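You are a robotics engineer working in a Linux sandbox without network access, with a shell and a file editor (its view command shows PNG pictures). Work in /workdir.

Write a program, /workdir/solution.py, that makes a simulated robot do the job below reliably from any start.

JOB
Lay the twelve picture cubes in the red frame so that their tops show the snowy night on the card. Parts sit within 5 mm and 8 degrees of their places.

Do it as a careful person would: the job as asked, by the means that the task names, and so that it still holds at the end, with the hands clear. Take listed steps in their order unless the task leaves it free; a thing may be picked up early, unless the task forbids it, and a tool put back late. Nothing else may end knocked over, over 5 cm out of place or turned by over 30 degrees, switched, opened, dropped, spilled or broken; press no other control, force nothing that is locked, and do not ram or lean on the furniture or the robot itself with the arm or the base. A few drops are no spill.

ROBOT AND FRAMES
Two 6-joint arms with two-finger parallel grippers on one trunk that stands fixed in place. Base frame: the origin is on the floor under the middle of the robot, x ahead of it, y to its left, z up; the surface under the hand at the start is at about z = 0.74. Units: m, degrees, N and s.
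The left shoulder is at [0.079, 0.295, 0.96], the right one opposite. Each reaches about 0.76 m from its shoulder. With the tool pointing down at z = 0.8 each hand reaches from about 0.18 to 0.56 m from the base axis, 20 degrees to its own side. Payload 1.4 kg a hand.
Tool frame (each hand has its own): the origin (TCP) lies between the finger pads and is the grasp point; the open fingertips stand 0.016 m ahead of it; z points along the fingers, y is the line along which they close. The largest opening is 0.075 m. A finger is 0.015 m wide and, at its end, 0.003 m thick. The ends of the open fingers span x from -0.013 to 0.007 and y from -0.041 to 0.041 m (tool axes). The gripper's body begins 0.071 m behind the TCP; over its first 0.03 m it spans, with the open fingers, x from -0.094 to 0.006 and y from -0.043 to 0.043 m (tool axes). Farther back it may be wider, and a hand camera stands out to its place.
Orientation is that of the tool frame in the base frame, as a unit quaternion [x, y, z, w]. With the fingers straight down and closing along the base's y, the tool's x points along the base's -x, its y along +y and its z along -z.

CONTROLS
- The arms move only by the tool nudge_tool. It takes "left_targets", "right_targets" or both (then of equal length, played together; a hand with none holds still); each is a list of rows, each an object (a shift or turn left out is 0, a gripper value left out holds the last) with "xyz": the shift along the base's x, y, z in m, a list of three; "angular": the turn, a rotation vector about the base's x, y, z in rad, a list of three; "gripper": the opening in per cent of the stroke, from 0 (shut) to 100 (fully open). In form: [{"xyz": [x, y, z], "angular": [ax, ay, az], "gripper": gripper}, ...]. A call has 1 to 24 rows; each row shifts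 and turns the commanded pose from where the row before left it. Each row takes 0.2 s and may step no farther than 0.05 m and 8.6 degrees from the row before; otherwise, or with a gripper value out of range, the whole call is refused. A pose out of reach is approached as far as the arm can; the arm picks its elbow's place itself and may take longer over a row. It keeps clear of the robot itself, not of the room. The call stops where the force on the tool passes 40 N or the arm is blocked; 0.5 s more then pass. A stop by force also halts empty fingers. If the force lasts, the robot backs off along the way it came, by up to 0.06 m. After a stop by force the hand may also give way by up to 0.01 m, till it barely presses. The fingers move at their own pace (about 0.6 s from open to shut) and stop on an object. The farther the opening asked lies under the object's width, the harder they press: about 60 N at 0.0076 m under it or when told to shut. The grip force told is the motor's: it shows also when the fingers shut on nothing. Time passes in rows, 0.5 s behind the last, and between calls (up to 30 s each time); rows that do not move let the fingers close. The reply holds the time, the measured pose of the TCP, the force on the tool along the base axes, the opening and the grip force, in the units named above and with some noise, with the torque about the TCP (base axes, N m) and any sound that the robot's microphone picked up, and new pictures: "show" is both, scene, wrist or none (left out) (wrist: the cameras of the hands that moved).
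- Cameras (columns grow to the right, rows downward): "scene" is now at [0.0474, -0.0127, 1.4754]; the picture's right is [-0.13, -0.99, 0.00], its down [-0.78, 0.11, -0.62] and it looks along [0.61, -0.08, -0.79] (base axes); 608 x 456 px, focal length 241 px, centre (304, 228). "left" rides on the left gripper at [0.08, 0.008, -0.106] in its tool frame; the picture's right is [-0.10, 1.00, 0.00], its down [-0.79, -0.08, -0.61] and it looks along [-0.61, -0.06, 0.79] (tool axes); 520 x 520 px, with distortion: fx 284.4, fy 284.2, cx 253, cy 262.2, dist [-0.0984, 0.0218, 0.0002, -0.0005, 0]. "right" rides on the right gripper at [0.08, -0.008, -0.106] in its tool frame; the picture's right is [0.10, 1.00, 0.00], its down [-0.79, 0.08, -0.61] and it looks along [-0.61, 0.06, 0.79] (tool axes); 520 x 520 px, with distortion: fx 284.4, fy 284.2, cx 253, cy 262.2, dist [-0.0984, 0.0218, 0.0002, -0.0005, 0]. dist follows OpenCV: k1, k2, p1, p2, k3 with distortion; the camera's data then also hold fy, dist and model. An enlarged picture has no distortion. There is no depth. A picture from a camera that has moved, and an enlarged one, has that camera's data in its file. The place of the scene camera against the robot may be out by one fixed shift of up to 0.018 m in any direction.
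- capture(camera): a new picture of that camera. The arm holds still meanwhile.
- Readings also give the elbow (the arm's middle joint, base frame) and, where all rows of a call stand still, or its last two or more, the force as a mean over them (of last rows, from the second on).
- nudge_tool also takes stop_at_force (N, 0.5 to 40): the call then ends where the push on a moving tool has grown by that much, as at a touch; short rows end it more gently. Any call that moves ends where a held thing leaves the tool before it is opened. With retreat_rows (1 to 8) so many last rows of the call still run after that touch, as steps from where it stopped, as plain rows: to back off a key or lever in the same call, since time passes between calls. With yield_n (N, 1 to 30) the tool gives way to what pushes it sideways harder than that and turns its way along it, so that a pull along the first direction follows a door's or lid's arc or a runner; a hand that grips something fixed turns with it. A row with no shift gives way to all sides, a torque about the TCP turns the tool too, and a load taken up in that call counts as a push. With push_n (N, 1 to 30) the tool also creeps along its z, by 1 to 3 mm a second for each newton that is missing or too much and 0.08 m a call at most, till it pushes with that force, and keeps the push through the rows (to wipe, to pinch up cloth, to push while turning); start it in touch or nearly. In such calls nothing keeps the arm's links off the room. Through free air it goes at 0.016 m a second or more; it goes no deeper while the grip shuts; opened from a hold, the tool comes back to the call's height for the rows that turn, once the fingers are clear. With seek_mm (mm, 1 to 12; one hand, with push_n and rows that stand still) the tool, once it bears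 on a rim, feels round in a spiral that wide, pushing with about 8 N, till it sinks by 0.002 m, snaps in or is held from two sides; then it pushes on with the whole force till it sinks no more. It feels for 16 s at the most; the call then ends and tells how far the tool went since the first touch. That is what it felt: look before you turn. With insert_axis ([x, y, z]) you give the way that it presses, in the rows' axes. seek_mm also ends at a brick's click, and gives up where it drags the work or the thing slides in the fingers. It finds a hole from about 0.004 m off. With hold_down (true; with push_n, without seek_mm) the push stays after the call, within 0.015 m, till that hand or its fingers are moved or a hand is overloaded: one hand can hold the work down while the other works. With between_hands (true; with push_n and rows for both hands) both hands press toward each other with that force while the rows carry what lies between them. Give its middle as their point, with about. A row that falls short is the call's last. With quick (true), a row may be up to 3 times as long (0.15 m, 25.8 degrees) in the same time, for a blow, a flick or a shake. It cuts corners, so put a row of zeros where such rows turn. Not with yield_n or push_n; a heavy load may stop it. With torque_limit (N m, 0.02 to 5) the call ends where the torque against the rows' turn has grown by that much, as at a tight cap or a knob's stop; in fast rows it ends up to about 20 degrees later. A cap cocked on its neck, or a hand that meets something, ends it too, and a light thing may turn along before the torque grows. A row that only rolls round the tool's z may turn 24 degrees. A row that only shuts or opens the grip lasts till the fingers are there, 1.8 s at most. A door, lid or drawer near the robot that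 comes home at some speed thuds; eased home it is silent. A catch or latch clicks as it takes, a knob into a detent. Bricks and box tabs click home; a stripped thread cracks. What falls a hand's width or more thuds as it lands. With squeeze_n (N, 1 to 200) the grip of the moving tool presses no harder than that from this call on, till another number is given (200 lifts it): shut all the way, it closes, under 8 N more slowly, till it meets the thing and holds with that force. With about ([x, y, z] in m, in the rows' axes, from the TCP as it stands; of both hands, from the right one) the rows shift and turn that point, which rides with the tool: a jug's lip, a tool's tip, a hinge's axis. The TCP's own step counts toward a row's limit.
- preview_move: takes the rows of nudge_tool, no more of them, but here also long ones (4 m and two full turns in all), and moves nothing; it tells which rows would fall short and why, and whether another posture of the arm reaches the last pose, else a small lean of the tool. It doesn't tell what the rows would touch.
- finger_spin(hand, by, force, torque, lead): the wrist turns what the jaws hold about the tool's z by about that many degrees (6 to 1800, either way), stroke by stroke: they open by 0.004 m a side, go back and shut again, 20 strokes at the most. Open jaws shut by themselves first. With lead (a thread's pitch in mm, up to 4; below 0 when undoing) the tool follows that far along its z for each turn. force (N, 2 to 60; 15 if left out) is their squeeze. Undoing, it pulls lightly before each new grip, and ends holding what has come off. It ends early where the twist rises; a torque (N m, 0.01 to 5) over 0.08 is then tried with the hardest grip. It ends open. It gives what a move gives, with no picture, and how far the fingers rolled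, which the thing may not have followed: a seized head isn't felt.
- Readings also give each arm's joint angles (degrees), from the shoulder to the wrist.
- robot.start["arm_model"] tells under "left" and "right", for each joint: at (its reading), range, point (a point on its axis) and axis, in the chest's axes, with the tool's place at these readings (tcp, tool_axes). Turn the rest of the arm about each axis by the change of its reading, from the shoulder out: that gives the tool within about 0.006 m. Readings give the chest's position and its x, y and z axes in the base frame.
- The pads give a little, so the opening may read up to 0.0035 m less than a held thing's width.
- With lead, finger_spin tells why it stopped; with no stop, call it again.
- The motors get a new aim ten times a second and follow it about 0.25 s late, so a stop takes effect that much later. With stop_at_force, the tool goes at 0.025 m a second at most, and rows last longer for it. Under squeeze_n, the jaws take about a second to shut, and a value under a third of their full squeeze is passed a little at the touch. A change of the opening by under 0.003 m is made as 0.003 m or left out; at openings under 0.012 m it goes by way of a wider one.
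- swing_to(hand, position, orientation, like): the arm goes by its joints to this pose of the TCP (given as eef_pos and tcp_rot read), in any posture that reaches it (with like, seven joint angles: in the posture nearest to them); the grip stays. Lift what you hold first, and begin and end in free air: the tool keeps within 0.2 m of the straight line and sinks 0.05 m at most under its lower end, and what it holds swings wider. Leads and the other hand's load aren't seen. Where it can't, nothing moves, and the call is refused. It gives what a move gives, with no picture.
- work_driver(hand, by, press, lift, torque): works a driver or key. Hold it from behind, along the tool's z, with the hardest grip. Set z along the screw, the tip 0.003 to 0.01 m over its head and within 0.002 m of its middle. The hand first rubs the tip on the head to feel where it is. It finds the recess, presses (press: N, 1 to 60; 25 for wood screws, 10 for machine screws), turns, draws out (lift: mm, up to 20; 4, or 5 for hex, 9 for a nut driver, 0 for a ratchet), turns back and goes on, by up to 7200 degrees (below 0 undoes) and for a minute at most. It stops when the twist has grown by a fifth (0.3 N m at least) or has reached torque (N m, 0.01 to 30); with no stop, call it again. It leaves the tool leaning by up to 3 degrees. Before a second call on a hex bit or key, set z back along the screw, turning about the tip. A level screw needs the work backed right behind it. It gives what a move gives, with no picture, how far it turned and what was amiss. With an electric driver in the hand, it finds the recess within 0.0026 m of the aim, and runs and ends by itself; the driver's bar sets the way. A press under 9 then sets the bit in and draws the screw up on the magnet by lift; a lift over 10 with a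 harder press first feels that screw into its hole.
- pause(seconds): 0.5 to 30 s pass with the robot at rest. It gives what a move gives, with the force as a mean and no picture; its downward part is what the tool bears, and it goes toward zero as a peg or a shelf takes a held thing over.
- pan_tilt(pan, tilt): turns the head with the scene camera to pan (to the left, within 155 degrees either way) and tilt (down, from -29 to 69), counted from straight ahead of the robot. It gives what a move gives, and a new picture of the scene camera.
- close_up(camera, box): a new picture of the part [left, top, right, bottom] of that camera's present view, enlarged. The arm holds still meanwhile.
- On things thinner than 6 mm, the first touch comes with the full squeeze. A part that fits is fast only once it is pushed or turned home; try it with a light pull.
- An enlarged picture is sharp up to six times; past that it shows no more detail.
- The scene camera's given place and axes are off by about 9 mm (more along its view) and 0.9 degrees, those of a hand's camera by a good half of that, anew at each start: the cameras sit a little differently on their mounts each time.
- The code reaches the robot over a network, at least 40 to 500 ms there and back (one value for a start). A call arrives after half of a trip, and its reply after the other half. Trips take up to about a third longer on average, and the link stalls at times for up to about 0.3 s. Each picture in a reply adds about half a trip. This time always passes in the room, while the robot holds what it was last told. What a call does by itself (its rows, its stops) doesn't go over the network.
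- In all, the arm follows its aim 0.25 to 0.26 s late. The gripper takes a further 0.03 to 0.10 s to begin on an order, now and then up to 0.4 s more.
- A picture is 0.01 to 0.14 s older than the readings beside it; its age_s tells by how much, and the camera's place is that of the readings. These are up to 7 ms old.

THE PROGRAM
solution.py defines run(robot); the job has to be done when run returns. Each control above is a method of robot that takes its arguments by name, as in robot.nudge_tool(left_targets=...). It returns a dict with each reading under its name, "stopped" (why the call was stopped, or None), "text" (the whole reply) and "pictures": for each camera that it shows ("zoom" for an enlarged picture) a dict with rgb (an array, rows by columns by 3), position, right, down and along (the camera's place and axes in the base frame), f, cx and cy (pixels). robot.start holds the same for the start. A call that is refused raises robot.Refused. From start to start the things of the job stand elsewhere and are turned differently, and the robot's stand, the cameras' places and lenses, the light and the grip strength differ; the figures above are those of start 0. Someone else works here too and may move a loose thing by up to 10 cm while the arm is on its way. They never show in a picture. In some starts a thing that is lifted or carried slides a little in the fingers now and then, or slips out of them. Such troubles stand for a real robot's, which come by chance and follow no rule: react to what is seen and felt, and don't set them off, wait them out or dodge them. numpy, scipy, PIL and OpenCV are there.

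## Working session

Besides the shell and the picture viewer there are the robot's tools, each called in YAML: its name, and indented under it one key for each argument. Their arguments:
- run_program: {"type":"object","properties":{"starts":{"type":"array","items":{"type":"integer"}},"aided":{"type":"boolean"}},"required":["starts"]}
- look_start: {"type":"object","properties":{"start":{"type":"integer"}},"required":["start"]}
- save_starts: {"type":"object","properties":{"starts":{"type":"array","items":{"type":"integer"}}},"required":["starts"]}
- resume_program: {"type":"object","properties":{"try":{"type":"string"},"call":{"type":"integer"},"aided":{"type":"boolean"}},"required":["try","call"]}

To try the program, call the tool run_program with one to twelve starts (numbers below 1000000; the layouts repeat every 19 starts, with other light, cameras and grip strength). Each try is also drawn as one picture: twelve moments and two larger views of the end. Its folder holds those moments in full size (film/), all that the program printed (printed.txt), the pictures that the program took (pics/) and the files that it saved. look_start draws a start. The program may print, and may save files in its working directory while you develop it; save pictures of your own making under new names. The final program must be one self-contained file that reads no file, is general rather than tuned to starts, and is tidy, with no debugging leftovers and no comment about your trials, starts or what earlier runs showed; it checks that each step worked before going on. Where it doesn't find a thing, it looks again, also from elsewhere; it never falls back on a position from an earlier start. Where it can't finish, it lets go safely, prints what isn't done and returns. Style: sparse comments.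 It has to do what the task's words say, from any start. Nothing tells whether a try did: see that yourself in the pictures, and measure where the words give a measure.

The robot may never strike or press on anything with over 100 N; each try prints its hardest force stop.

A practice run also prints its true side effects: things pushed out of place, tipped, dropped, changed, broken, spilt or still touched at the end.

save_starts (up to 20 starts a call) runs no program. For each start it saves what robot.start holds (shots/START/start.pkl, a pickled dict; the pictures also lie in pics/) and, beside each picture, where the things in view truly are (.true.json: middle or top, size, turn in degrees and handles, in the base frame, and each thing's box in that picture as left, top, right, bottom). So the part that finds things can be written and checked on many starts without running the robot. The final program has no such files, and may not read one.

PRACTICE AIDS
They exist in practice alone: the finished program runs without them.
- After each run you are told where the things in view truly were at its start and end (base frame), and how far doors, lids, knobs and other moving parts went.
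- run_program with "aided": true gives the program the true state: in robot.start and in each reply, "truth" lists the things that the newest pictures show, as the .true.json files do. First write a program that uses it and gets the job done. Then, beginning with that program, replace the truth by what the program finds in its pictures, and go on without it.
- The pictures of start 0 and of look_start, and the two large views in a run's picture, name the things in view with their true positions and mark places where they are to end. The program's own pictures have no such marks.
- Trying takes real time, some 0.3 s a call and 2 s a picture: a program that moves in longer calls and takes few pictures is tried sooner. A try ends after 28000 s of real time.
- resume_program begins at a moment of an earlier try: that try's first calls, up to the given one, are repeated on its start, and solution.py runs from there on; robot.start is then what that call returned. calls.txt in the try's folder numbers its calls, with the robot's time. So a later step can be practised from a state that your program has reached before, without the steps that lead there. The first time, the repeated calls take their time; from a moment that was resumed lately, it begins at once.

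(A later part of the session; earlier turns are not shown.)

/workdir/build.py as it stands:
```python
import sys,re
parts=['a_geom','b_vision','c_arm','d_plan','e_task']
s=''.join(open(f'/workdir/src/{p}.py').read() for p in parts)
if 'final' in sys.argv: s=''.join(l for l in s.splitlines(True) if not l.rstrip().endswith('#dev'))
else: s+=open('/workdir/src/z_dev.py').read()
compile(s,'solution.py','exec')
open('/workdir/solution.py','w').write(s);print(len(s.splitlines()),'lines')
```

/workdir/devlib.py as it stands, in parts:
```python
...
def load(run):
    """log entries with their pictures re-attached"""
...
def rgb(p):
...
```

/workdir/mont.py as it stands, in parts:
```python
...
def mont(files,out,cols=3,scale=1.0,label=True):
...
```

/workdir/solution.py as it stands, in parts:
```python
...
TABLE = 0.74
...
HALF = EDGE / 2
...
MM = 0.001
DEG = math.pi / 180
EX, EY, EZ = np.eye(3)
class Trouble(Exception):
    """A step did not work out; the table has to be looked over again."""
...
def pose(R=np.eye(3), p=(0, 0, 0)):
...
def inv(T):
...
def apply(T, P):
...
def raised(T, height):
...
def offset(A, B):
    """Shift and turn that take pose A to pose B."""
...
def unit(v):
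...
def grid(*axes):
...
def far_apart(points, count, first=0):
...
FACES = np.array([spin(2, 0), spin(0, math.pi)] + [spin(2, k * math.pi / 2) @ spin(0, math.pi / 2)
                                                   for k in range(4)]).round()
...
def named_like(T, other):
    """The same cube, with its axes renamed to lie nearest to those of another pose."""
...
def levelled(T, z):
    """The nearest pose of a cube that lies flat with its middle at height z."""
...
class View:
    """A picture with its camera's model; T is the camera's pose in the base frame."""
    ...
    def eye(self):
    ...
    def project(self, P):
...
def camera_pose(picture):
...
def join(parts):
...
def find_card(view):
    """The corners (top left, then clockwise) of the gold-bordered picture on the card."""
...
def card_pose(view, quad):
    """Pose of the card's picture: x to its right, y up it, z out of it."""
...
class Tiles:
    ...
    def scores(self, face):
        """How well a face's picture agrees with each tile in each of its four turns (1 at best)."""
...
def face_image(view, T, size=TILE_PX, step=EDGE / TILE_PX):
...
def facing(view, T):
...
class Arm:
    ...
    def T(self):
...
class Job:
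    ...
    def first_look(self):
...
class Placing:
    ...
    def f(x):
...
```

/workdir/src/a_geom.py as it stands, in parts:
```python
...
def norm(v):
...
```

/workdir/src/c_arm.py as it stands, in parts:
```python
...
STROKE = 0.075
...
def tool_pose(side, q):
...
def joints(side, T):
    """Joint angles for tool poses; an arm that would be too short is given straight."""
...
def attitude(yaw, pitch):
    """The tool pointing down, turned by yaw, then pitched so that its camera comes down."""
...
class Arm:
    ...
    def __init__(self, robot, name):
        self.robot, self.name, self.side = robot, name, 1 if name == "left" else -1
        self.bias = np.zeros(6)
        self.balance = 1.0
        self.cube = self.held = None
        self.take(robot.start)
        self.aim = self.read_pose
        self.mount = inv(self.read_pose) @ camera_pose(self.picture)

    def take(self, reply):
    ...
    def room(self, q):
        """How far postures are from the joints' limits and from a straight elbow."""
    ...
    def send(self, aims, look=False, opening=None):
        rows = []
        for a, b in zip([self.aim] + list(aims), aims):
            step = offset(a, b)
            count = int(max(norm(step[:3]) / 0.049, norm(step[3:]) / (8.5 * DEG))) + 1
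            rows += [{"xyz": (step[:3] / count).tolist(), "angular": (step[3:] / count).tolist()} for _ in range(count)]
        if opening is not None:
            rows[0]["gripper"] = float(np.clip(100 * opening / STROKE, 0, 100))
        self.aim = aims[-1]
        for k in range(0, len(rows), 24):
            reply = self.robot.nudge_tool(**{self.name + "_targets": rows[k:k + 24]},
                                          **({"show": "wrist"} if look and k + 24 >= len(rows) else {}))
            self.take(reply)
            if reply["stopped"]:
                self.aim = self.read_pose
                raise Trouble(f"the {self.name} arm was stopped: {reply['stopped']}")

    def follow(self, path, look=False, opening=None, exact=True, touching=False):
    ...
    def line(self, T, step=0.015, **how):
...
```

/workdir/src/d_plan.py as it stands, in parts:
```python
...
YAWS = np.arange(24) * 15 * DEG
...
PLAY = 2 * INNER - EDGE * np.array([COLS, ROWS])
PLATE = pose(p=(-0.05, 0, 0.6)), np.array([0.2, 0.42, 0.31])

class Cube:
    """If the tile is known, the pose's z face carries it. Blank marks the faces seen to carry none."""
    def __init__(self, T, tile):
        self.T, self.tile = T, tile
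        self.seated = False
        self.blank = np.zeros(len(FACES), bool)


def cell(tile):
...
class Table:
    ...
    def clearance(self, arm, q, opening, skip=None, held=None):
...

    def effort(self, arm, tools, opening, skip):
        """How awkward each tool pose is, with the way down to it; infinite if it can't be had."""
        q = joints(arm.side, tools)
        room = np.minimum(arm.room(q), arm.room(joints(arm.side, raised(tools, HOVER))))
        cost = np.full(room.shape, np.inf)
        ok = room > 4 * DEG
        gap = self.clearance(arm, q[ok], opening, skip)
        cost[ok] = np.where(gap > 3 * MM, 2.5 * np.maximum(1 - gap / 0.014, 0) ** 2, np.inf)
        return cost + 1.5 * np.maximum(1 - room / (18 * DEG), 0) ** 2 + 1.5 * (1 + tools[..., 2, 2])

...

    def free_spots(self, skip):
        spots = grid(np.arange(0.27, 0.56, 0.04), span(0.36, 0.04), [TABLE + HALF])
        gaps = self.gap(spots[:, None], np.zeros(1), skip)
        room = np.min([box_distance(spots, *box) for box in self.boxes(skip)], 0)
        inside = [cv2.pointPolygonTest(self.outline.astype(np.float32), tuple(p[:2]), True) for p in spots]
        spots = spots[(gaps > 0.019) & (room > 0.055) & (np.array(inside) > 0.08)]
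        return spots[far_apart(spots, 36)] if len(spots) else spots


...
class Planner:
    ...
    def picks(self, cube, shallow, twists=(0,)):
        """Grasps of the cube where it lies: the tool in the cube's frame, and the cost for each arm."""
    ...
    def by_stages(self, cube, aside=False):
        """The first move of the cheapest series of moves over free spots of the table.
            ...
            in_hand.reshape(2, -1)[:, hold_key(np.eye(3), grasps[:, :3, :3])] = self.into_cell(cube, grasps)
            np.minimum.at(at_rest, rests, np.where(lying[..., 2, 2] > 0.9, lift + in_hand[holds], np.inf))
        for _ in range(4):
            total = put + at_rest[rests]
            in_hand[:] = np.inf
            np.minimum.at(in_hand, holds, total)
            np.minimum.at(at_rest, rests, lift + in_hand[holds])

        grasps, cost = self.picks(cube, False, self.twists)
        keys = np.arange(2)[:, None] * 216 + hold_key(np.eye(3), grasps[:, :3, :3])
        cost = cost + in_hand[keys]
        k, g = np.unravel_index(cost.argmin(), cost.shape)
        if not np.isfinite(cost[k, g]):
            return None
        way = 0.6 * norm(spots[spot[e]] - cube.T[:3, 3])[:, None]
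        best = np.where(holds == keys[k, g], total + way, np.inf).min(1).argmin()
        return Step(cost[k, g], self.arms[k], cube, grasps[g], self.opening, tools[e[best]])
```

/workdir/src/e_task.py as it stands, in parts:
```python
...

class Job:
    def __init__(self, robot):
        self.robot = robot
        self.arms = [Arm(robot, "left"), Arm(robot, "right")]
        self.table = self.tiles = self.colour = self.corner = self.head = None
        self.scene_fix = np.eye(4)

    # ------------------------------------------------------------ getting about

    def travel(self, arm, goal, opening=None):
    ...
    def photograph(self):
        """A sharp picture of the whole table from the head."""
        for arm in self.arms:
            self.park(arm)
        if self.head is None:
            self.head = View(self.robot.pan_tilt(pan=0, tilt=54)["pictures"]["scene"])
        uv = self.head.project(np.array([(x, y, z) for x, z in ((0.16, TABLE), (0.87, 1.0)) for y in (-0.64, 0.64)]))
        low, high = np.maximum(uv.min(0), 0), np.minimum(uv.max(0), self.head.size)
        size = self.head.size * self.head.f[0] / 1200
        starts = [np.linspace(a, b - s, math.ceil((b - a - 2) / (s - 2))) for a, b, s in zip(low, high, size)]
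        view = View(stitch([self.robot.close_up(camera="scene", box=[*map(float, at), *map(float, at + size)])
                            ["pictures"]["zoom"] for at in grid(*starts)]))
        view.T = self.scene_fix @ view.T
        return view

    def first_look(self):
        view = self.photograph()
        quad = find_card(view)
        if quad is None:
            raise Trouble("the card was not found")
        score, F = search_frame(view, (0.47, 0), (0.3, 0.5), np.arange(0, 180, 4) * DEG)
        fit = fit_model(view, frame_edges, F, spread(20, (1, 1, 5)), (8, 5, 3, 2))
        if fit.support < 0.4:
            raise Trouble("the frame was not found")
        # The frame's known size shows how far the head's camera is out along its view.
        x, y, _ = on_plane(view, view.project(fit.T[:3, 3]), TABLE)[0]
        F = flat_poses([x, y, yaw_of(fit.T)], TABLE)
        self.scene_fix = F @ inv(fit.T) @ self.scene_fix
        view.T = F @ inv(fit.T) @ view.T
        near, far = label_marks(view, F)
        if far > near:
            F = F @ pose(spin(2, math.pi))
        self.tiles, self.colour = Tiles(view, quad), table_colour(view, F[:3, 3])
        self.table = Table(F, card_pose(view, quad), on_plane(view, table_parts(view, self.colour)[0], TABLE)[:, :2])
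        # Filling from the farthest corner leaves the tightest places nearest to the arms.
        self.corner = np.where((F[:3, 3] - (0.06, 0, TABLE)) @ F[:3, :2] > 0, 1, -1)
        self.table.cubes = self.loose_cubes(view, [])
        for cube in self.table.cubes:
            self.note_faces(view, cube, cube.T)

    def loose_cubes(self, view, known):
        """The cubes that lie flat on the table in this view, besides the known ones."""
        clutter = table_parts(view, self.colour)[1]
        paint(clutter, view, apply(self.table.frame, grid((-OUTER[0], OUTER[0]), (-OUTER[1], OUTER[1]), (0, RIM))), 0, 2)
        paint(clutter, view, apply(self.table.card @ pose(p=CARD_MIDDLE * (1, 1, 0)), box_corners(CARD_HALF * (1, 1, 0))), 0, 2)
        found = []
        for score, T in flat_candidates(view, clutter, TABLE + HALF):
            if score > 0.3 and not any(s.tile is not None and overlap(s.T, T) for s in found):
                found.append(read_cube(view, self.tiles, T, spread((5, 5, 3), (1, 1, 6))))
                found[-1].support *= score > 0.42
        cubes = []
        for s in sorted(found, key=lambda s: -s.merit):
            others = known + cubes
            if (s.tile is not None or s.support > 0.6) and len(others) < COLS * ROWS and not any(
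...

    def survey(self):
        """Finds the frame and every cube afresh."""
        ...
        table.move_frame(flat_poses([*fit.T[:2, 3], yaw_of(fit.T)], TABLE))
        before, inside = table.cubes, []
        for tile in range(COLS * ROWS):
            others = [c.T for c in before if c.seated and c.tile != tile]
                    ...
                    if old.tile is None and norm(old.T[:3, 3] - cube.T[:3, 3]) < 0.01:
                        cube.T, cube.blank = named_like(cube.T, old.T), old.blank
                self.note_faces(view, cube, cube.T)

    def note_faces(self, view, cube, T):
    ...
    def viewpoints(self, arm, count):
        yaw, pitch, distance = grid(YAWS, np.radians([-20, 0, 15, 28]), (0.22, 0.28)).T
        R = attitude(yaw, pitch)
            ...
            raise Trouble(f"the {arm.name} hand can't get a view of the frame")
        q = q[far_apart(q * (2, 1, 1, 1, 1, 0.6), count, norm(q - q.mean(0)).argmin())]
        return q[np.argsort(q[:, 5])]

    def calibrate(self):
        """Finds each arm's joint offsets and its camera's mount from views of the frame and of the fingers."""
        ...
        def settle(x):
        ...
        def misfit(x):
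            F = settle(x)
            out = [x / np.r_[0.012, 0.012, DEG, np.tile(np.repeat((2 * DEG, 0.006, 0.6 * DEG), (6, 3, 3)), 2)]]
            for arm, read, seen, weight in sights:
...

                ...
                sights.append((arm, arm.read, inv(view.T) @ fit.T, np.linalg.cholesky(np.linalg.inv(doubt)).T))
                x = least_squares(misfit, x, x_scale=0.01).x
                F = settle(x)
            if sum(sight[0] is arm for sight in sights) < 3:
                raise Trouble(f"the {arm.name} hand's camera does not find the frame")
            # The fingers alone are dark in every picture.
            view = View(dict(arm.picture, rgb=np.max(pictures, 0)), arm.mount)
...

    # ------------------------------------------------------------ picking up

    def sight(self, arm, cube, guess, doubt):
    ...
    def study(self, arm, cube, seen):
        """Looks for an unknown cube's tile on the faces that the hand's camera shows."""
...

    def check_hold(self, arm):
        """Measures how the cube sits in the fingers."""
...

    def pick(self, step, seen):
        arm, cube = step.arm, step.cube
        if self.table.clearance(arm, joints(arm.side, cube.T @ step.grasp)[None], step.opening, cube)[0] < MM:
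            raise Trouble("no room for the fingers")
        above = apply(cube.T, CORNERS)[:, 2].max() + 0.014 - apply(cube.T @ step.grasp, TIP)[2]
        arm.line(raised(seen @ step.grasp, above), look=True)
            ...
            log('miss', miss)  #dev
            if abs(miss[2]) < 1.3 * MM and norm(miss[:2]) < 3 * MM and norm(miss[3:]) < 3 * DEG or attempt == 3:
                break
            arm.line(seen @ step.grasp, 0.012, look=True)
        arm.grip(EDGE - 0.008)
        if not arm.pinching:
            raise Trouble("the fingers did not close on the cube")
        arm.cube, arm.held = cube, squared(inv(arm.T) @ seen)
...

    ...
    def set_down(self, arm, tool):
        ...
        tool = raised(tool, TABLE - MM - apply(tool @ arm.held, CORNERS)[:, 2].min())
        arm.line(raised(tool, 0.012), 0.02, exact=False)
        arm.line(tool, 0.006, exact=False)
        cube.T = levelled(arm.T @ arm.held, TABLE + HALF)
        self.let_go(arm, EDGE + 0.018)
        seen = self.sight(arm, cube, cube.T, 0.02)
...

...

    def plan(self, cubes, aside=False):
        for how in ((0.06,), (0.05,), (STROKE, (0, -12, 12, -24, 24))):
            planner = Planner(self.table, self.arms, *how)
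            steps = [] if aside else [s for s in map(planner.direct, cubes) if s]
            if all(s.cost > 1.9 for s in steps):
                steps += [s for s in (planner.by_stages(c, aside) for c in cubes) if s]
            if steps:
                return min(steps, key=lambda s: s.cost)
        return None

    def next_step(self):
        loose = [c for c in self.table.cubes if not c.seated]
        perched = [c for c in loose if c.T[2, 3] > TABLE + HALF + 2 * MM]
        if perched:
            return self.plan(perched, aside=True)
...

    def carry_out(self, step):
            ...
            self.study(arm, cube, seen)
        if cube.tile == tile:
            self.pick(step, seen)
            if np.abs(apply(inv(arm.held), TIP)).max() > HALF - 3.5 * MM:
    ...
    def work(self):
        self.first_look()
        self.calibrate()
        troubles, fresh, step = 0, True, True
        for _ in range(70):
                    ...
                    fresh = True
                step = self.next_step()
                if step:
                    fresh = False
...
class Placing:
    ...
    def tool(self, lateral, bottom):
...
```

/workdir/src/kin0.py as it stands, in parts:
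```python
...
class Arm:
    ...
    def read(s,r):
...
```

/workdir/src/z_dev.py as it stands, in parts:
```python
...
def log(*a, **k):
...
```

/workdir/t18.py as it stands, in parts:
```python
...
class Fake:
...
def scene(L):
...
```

```bash
cd /workdir && grep -h "STEP None\|study" runs/009_start107/dev.txt | cut -c1-120; grep -c "STEP None" runs/00[89]*/dev.txt | tr '\n' ' '; grep -h "^15 cubes" runs/00[89]*/dev.txt | grep -o "(None[^)]*)" ; cat > t27.py <<'E'
import sys,solution
from solution import *
from devlib import load,rgb
from t18 import Fake,scene
from mont import mont
L=load(sys.argv[1]);job=Job(Fake(L));v=scene(L);job.photograph=lambda:v;job.first_look()
ims=[]
for c in job.table.cubes:
    if c.tile in (None,1):
        uv=v.project(c.T[:3,3]).astype(int);ims.append(cv2.resize(v.rgb[uv[1]-60:uv[1]+60,uv[0]-60:uv[0]+60,::-1].astype(np.uint8),(240,240)))
        for R in FACES:
            X=c.T@pose(R)
            if facing(v,X)>0: f=face_image(v,X);s=job.tiles.scores(f);print(round(facing(v,X),2),s.max().round(2),np.unravel_index(s.argmax(),s.shape));ims.append(cv2.resize(f[...,::-1].astype(np.uint8),(240,240)))
ims.append(cv2.resize(job.tiles.images[1][...,::-1].astype(np.uint8),(240,240)))
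mont(ims,'v/a.png',5)
E
python3 t27.py 009_start107
```

```text
134 STEP None right 2.54 [ 0.4 -0.2  0.8] 35 [ 0.4 -0.1  0.8]
138 study None 0.0 [1000.    0.    0.    0.    0.    0.]
148 study None 0.0 [1000.    0.    0.    0.    0.    0.]
148 STEP None left 2.8 [ 0.4 -0.1  0.8] 25 [ 0.4 -0.1  0.8]
152 study None 0.0 [1000.     0.     0.     0.    57.3    0. ]
163 study None 0.0 [1000.     0.     0.     0.    57.3    0. ]
163 STEP None right 2.9 [ 0.4 -0.1  0.8] 45 [ 0.4 -0.1  0.8]
167 study None 0.0 [1000.  1000.     0.     0.    57.3    0. ]
177 study None 0.0 [1000.  1000.     0.    57.3   57.3    0. ]
177 STEP None left 2.6 [ 0.4 -0.1  0.8] 35 [ 0.4 -0.1  0.8]
181 study None 0.0 [1000.  1000.     0.    57.3   57.3    0. ]
192 study None 0.0 [1000.  1000.     0.    57.3   57.3    0. ]
192 STEP None right 4.4 [ 0.4 -0.1  0.8] 0 [ 0.4 -0.1  0.8]
196 study None 0.0 [1000.  1000.  1000.    57.3   57.3    0. ]
205 study None 0.0 [1000.  1000.  1000.    57.3   57.3    0. ]
205 STEP None right 2.54 [ 0.4 -0.1  0.8] 35 [ 0.4 -0.1  0.8]
206 study None 0.0 [1000.  1000.  1000.    57.3   57.3    0. ]
216 study 1 0.97 [1000.  1000.  1000.    57.3   57.3    0. ]
runs/008_start10/dev.txt:0 runs/008_start13/dev.txt:6 runs/008_start17/dev.txt:0 runs/008_start2/dev.txt:5 runs/008_start28/dev.txt:0 runs/008_start5/dev.txt:0 runs/009_start101/dev.txt:5 runs/009_start102/dev.txt:0 runs/009_start103/dev.txt:0 runs/009_start106/dev.txt:0 runs/009_start107/dev.txt:6 runs/009_start112/dev.txt:0 runs/009_start95/dev.txt:0 runs/009_start96/dev.txt:0 runs/009_start98/dev.txt:0 runs/009_start99/dev.txt:0 (None, [0.361, 0.149])
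(None, [0.326, -0.436])
(None, [0.365, -0.419])
(None, [0.359, -0.227])
0.88 0.07 (np.int64(7), np.int64(0))
0.4 0.32 (np.int64(2), np.int64(3))
0.17 0.35 (np.int64(1), np.int64(0))
```

View /workdir/v/a.png

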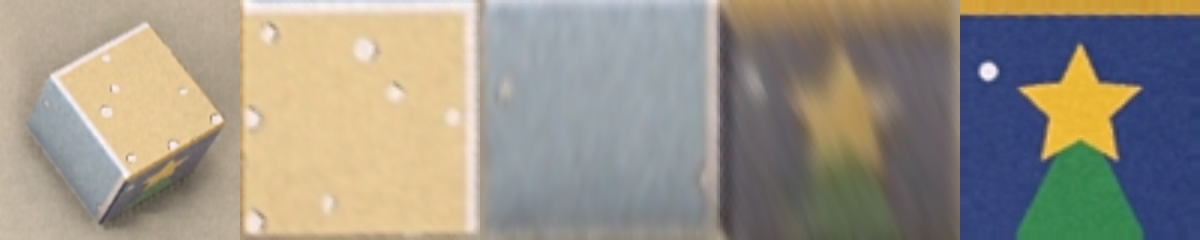

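```bash
cd /workdir && cat > t28.py <<'E'
import pickle,numpy as np,sys,glob
for r in sorted(sum([glob.glob(f'runs/{a}*') for a in sys.argv[1:]],[])):
    D=[(n,a) for n,a,k in pickle.load(open(r+'/dev.pkl','rb')) if not k];L=pickle.load(open(r+'/log.pkl','rb'))
    known=[np.array(t['centre']) for t in L[0][2]['truth']];o=[]
    for n,(_,kw,x) in enumerate(L):
        if not x.get('pictures'): continue
        hands=[np.array(x[h+'_eef_pos']) for h in('left','right') if h+'_eef_pos' in x]
        for t in x.get('truth',[]):
            c=np.array(t['centre'])
            if min(np.linalg.norm(c-k) for k in known)>0.02 and c[2]<0.765:
                known.append(c)
                last=[a for m,a in D if m<=n and a[0]=='STEP']
                if last and last[-1][6] is not None and np.linalg.norm(last[-1][6][:2]-c[:2])<0.04: continue
                if len(last)>1 and last[-2][6] is not None and np.linalg.norm(last[-2][6][:2]-c[:2])<0.04: continue
                o.append((n,t['name'][-5:],c[:2].tolist(),round(np.linalg.norm(last[-1][4]-c),2) if last else None))
    print(r[5:],o,[n for n,a in D if a[0]=='TROUBLE'][:3])
E
python3 t28.py 008 009
```

```text
008_start10 [(168, ' cube', [0.454, 0.399], np.float64(0.09))] [168]
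008_start13 [] []
008_start17 [(123, ' cube', [0.379, -0.044], np.float64(0.02)), (157, ' cube', [0.429, -0.223], np.float64(0.19))] [123, 190, 190]
008_start2 [(65, ' cube', [0.61, -0.118], np.float64(0.06))] [65, 336]
008_start28 [] []
008_start5 [(3, ' cube', [0.572, 0.429], None), (64, ' cube', [0.336, -0.121], np.float64(0.1))] [64]
009_start101 [(36, ' cube', [0.515, 0.235], np.float64(0.05)), (252, ' cube', [0.552, 0.048], np.float64(0.12))] [36, 252]
009_start102 [] []
009_start103 [(17, 'frame', [0.441, -0.024], None)] [34, 51, 69]
009_start106 [(261, ' cube', [0.344, 0.011], np.float64(0.06))] [261]
009_start107 [(54, ' cube', [0.639, -0.193], np.float64(0.1))] [54, 310, 329]
009_start112 [(91, ' cube', [0.684, 0.256], np.float64(0.1))] [91]
009_start95 [(141, ' cube', [0.34, -0.243], np.float64(0.08))] [141]
009_start96 [(52, ' cube', [0.328, -0.186], np.float64(0.1))] [50, 81]
009_start98 [(124, ' cube', [0.517, -0.192], np.float64(0.08))] [124]
009_start99 [] [135, 152, 167]
```

```bash
cd /workdir && python3 - <<'E'
p='src/c_arm.py';s=open(p).read()
s=s.replace('''            if reply["stopped"]:
                self.aim = self.read_pose
                raise Trouble(f"the {self.name} arm was stopped: {reply['stopped']}")
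''','''            if reply["stopped"] or "out of reach" in reply["text"]:
                log('SHORT', [l for l in reply["text"].split('\\n') if 'out of reach' in l])  #dev
                self.aim = self.read_pose
                if reply["stopped"] or norm(offset(self.aim, aims[-1])[:3]) > 0.012:
                    raise Trouble(f"the {self.name} arm was stopped: {reply['stopped'] or 'out of reach'}")
                return
''')
s=s.replace('''        self.mount = inv(self.read_pose) @ camera_pose(self.picture)
''','''        self.mount = self.given_mount = inv(self.read_pose) @ camera_pose(self.picture)
''')
open(p,'w').write(s)

p='src/d_plan.py';s=open(p).read()
s=s.replace("PLATE = pose(p=(-0.05, 0, 0.6)), np.array([0.2, 0.42, 0.31])","TRUNK = pose(p=(-0.05, 0, 0.6)), np.array([0.216, 0.436, 0.318])").replace("*PLATE","*TRUNK")
s=s.replace('''        self.blank = np.zeros(len(FACES), bool)
''','''        self.blank, self.looks = np.zeros(len(FACES), bool), 0
''')
s=s.replace('''        grasps, cost = self.picks(cube, False, self.twists)
''','''        (deep, deep_cost), (shallow, shallow_cost) = (self.picks(cube, s, self.twists) for s in (False, True))
        grasps, cost = np.concatenate([deep, shallow]), np.hstack([deep_cost, shallow_cost + 1.2])
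''')
s=s.replace('''    def free_spots(self''','''    def outlooks(self, arm, point, distances, pitches):
        """Postures, well clear of everything, in which the hand's camera has the point in view."""
        yaw, pitch, distance = grid(YAWS, np.radians(pitches), distances).T
        R = attitude(yaw, pitch)
        sight = apply(arm.mount, distance[:, None] * (0, -math.sin(18 * DEG), math.cos(18 * DEG)))
        q = joints(arm.side, pose(R, point - (R @ sight[..., None])[..., 0]))
        q = q[arm.room(q) > 10 * DEG]
        return q[self.clearance(arm, q, STROKE) > 0.042]

    def free_spots(self''')
open(p,'w').write(s)

p='src/e_task.py';s=open(p).read()
s=s.replace('''        if self.head is None:
            self.head = View(self.robot.pan_tilt(pan=0, tilt=54)["pictures"]["scene"])
''','')
s=s.replace('''    def first_look(self):
        view = self.photograph()
''','''    def first_look(self, pan, tilt):
        self.head, self.scene_fix = View(self.robot.pan_tilt(pan=pan, tilt=tilt)["pictures"]["scene"]), np.eye(4)
        for arm in self.arms:
            arm.bias, arm.mount, arm.balance = np.zeros(6), arm.given_mount, 1.0
        view = self.photograph()
''')
s=s.replace('''        for cube in self.table.cubes:
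            self.note_faces(view, cube, cube.T)

    def loose''','''
    def loose''')
s=s.replace('''        self.scene_fix = F @ inv(fit.T) @ self.scene_fix
        view.T = F @ inv(fit.T) @ view.T
''','''        self.scene_fix = F @ inv(fit.T)
        view.T = self.scene_fix @ view.T
''')
s=s.replace('''        before, inside = table.cubes, []
''','''        quad = find_card(view)
        if quad is not None:
            table.card = card_pose(view, quad)
        before, inside = table.cubes, []
''')
s=s.replace("cube.T, cube.blank = named_like(cube.T, old.T), old.blank","cube.T, cube.blank, cube.looks = named_like(cube.T, old.T), old.blank, old.looks")
a=s.index('        yaw, pitch, distance = grid(YAWS');b=s.index('        q = q[far_apart(q *')
s=s[:a]+'''        for distances, pitches in (((0.22, 0.28), (-20, 0, 15, 28)), ((0.22, 0.28, 0.34), (0, 15, 28, 36)),
                                   ((0.28, 0.34, 0.42), (15, 28, 36, 42))):
            q = self.table.outlooks(arm, self.table.frame[:3, 3], distances, pitches)
            if len(q) >= 2 * count:
                break
        if len(q) < 3:
            raise Trouble(f"the {arm.name} hand can't get a view of the frame")
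'''+s[b:]
s=s.replace("out = [x / np.r_[0.012, 0.012, DEG, np.tile(np.repeat((2 * DEG, 0.006, 0.6 * DEG), (6, 3, 3)), 2)]]",
 "out = [x / np.r_[0.012, 0.012, DEG, np.tile(np.repeat((0.6 * DEG, 2.2 * DEG, 0.005, 0.5 * DEG), 3), 2)]]")
s=s.replace('''                x = least_squares(misfit, x, x_scale=0.01).x
                F = settle(x)
            if sum''','''                x = least_squares(misfit, x, x_scale=0.01).x
                F = settle(x)
                if np.abs(misfit(x)[3:]).max() > 6:
                    raise Trouble("the views of the frame don't agree")
            if sum''')
s=s.replace('''    # ------------------------------------------------------------ picking up
''','''    def prepare(self):
        for pan, tilt in ((0, 54), (-10, 50), (10, 50), (0, 46), (0, 58)):
            try:
                self.first_look(pan, tilt)
                self.calibrate()
                frame = self.table.frame
                self.survey()
                if norm(offset(frame, self.table.frame)[:3]) < 5 * MM:
                    return
                raise Trouble("the frame was moved meanwhile")
            except Trouble as trouble:
                log('TROUBLE', trouble)  #dev
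                reason = trouble
        raise reason

    # ------------------------------------------------------------ picking up
''')
s=s.replace('''            if abs(miss[2]) < 1.3 * MM and norm(miss[:2]) < 3 * MM and norm(miss[3:]) < 3 * DEG or attempt == 3:
                break
            arm.line(seen @ step.grasp, 0.012, look=True)
''','''            if abs(miss[2]) < 1.3 * MM and norm(miss[:2]) < 3 * MM and norm(miss[3:]) < 3 * DEG or attempt == 3:
                break
            arm.line(seen @ step.grasp, 0.012, look=True)
        if norm(miss[:3]) > 7 * MM:
            raise Trouble("the fingers don't get round the cube")
''')
s=s.replace('''        if self.table.clearance(arm, joints(arm.side, cube.T @ step.grasp)[None], step.opening, cube)[0] < MM:
            raise Trouble("no room for the fingers")
''','')
s=s.replace('''        arm.line(raised(tool, 0.012), 0.02, exact=False)
        arm.line(tool, 0.006, exact=False)
        cube.T = levelled(arm.T @ arm.held, TABLE + HALF)
''','''        # Until the cube is down, the spot counts as taken by something unseen.
        self.table.cubes.append(Cube(levelled(tool @ arm.held, TABLE + HALF), None))
        arm.line(raised(tool, 0.012), 0.012, exact=False)
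        if arm.T[2, 3] - tool[2, 3] > 0.025:
            raise Trouble("something is under the cube")
        arm.line(tool, 0.006, exact=False)
        cube.T = self.table.cubes.pop().T
''')
s=s.replace('''    def check_hold(self''','''    def look_round(self, cube):
        """Looks at sides of an unknown cube that have not been seen, if a hand's camera can get at any."""
        faces, best = cube.T @ pose(FACES[~cube.blank]), (0, None, None)
        for arm in self.arms:
            q = self.table.outlooks(arm, cube.T[:3, 3], (0.2, 0.25), (-45, -30, -10, 10, 25, 35))
            eyes = (tool_pose(arm.side, q) @ arm.mount)[:, None, :3, 3]
            facings = (unit(eyes - apply(faces, HALF * EZ)) * faces[:, :3, 2]).sum(-1)
            worth = np.where(facings > 0.5, np.minimum(facings, 0.7), 0).sum(1) * (1 + 0.1 * arm.room(q))
            if worth.max(initial=0) > best[0]:
                best = worth.max(), arm, q[worth.argmax()]
        worth, arm, q = best
        cube.looks += 1 if worth else LOOKS
        log('LOOK', worth, cube.blank * 1.0)  #dev
        if worth:
            self.travel(arm, q)
            self.study(arm, cube, self.sight(arm, cube, cube.T, 0.022))

    def check_hold(self''')
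a=s.index('    def plan(self');b=s.index('    def next_step')
s=s[:a]+'''    def plan(self, cubes, aside=False):
        """The best step for one of these cubes; tighter and twisted grasps are tried if the plain ones are poor."""
        steps = []
        for how, good in (((0.06,), 4.6), ((0.05,), 4.6), ((STROKE, (0, -12, 12, -24, 24)), np.inf)):
            planner = Planner(self.table, self.arms, *how)
            if not aside:
                steps += filter(None, map(planner.direct, cubes))
            if all(s.cost > 1.9 for s in steps):
                steps += filter(None, (planner.by_stages(c, aside) for c in cubes))
            if any(s.cost < good for s in steps):
                return min(steps, key=lambda s: s.cost)
        return None

'''+s[b:]
s=s.replace('''        if cube.tile == tile:
            self.pick''','''        tool = cube.T @ step.grasp
        if cube.tile == tile:
            if not np.isfinite(self.table.effort(arm, tool[None], step.opening, cube, 0.4)[0]):
                log('REPLAN')  #dev
                return
            self.pick''')
s=s.replace('''        self.first_look()
        self.calibrate()
        troubles''','''        self.prepare()
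        troubles''')
s=s.replace('''                step = self.next_step()
''','''                for cube in self.table.cubes:
                    while cube.tile is None and cube.looks < LOOKS:
                        self.look_round(cube)
                step = self.next_step()
''')
s=s.replace('''class Job:''','''LOOKS = 4


class Job:''')
open(p,'w').write(s)

p='src/d_plan.py';s=open(p).read()
s=s.replace("def effort(self, arm, tools, opening, skip):","def effort(self, arm, tools, opening, skip, strict=1.0):")
s=s.replace("ok = room > 4 * DEG","ok = room > strict * 4 * DEG").replace("np.where(gap > 3 * MM, 2.5","np.where(gap > strict * 3 * MM, 2.5")
open(p,'w').write(s)
E
python3 build.py; cat > t29.py <<'E'
"""plan offline on every layout, from the saved truth"""
import time,sys,pickle,glob,solution
from solution import *
from devlib import load,rgb
from t18 import Fake,scene
seen=set()
for d in sorted(glob.glob('runs/00[89]*')):
    s=int(d.split('start')[1])%19
    if s in seen or (len(sys.argv)>1 and str(s) not in sys.argv): continue
    seen.add(s)
    L=load(d[5:]);f=Fake(L);f.pan_tilt=lambda **k:{'pictures':{'scene':f.start['pictures']['scene']}};job=Job(f);job.photograph=lambda:scene(L)
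    job.first_look(0,54);out=[];t0=time.time()
    for c in job.table.cubes:
        if c.tile is None:
            c.tile=(set(range(12))-{c.tile for c in job.table.cubes}).pop();c.T=max((c.T@pose(R) for R in FACES),key=lambda T:-T[1,2]*np.sign(T[1,3])-abs(T[2,2]))
    for _ in range(32):
        st=job.next_step()
        if st is None: break
        c=st.cube
        if st.to is not None or st.cost>1.5: out.append(f"{c.tile}{st.arm.name[0]}{'' if st.to is None else '>'}{st.cost:.1f}")
        if st.to is None: c.T=job.table.frame@cell(c.tile);c.seated=True
        else: c.T=levelled(st.to@inv(st.grasp),TABLE+HALF)
    print(s,[len(job.viewpoints(a,6)) for a in job.arms],' '.join(out),'|',sum(c.seated for c in job.table.cubes),round(time.time()-t0),flush=True)
E
python3 t29.py
```

```text
1723 lines
10 [6, 6] 2l>3.0 1r>4.0 0r1.6 7r>3.0 5l>1.9 10r>2.2 9l>1.6 8l>3.3 | 12 9
13 [6, 6] 3r>2.5 2l>2.5 7r>3.2 1r>4.9 1r>3.3 5l2.1 8l>3.0 | 12 9
17 [6, 6] 8r>3.3 9l>2.6 1r>3.0 10r>7.8 6r2.0 2l>2.0 11r>3.3 7r>3.3 3l>2.8 | 12 13
2 [6, 6] 3l>1.6 2r1.6 7r>4.3 1r>4.6 1r>3.0 5l>1.9 8l>3.0 | 12 7
9 [6, 6] 8l>3.3 11l>2.6 7r>3.0 0r>3.2 1r>3.0 | 12 6
5 [6, 6] 4r>1.8 1r>3.4 7r>3.0 8l>4.4 8l>2.9 11r>2.2 | 12 7
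6 [6, 6] 0l>1.8 8r>2.9 1r>3.1 2l>1.6 3l>1.9 9r>2.7 7r>3.0 11r>1.9 | 12 10
7 [6, 6] 0l>2.0 4r>3.2 1r>3.3 3l>2.0 7r>3.0 8r>3.5 10r>2.7 | 12 10
8 [6, 6] 3l>3.6 3r1.8 7r>3.7 11r>2.3 2l4.2 6r>4.3 10r1.8 1r>5.9 1l2.7 0l>3.8 4r>2.0 8l>3.3 | 12 14
11 [6, 6] 3l>2.1 2l>1.9 1r>4.1 0l2.0 7r>4.4 6r1.5 5l>1.9 10l>3.3 4r>3.6 8l>3.1 | 12 13
12 [6, 6] 0l4.2 4r>3.6 4l1.5 8l>3.8 1r>4.6 3l>2.9 6r>4.8 7r>3.1 11r>1.6 | 12 11
0 [6, 6] 7r>3.0 10r>1.6 1r>3.1 0r>2.0 9l>3.2 8l>3.0 | 12 8
1 [6, 6] 8l>3.0 7r>4.4 3l1.5 2r>3.2 1r>3.0 | 12 4
3 [6, 6] 8l>3.5 0l>1.6 9l>2.0 7r>3.3 1r>4.4 1r>2.9 2l>2.7 | 12 7
4 [6, 6] 10r>2.5 9l>2.7 8r>2.9 7r>4.9 7r>3.3 3l1.8 5l>1.6 1r>3.0 | 12 11
```

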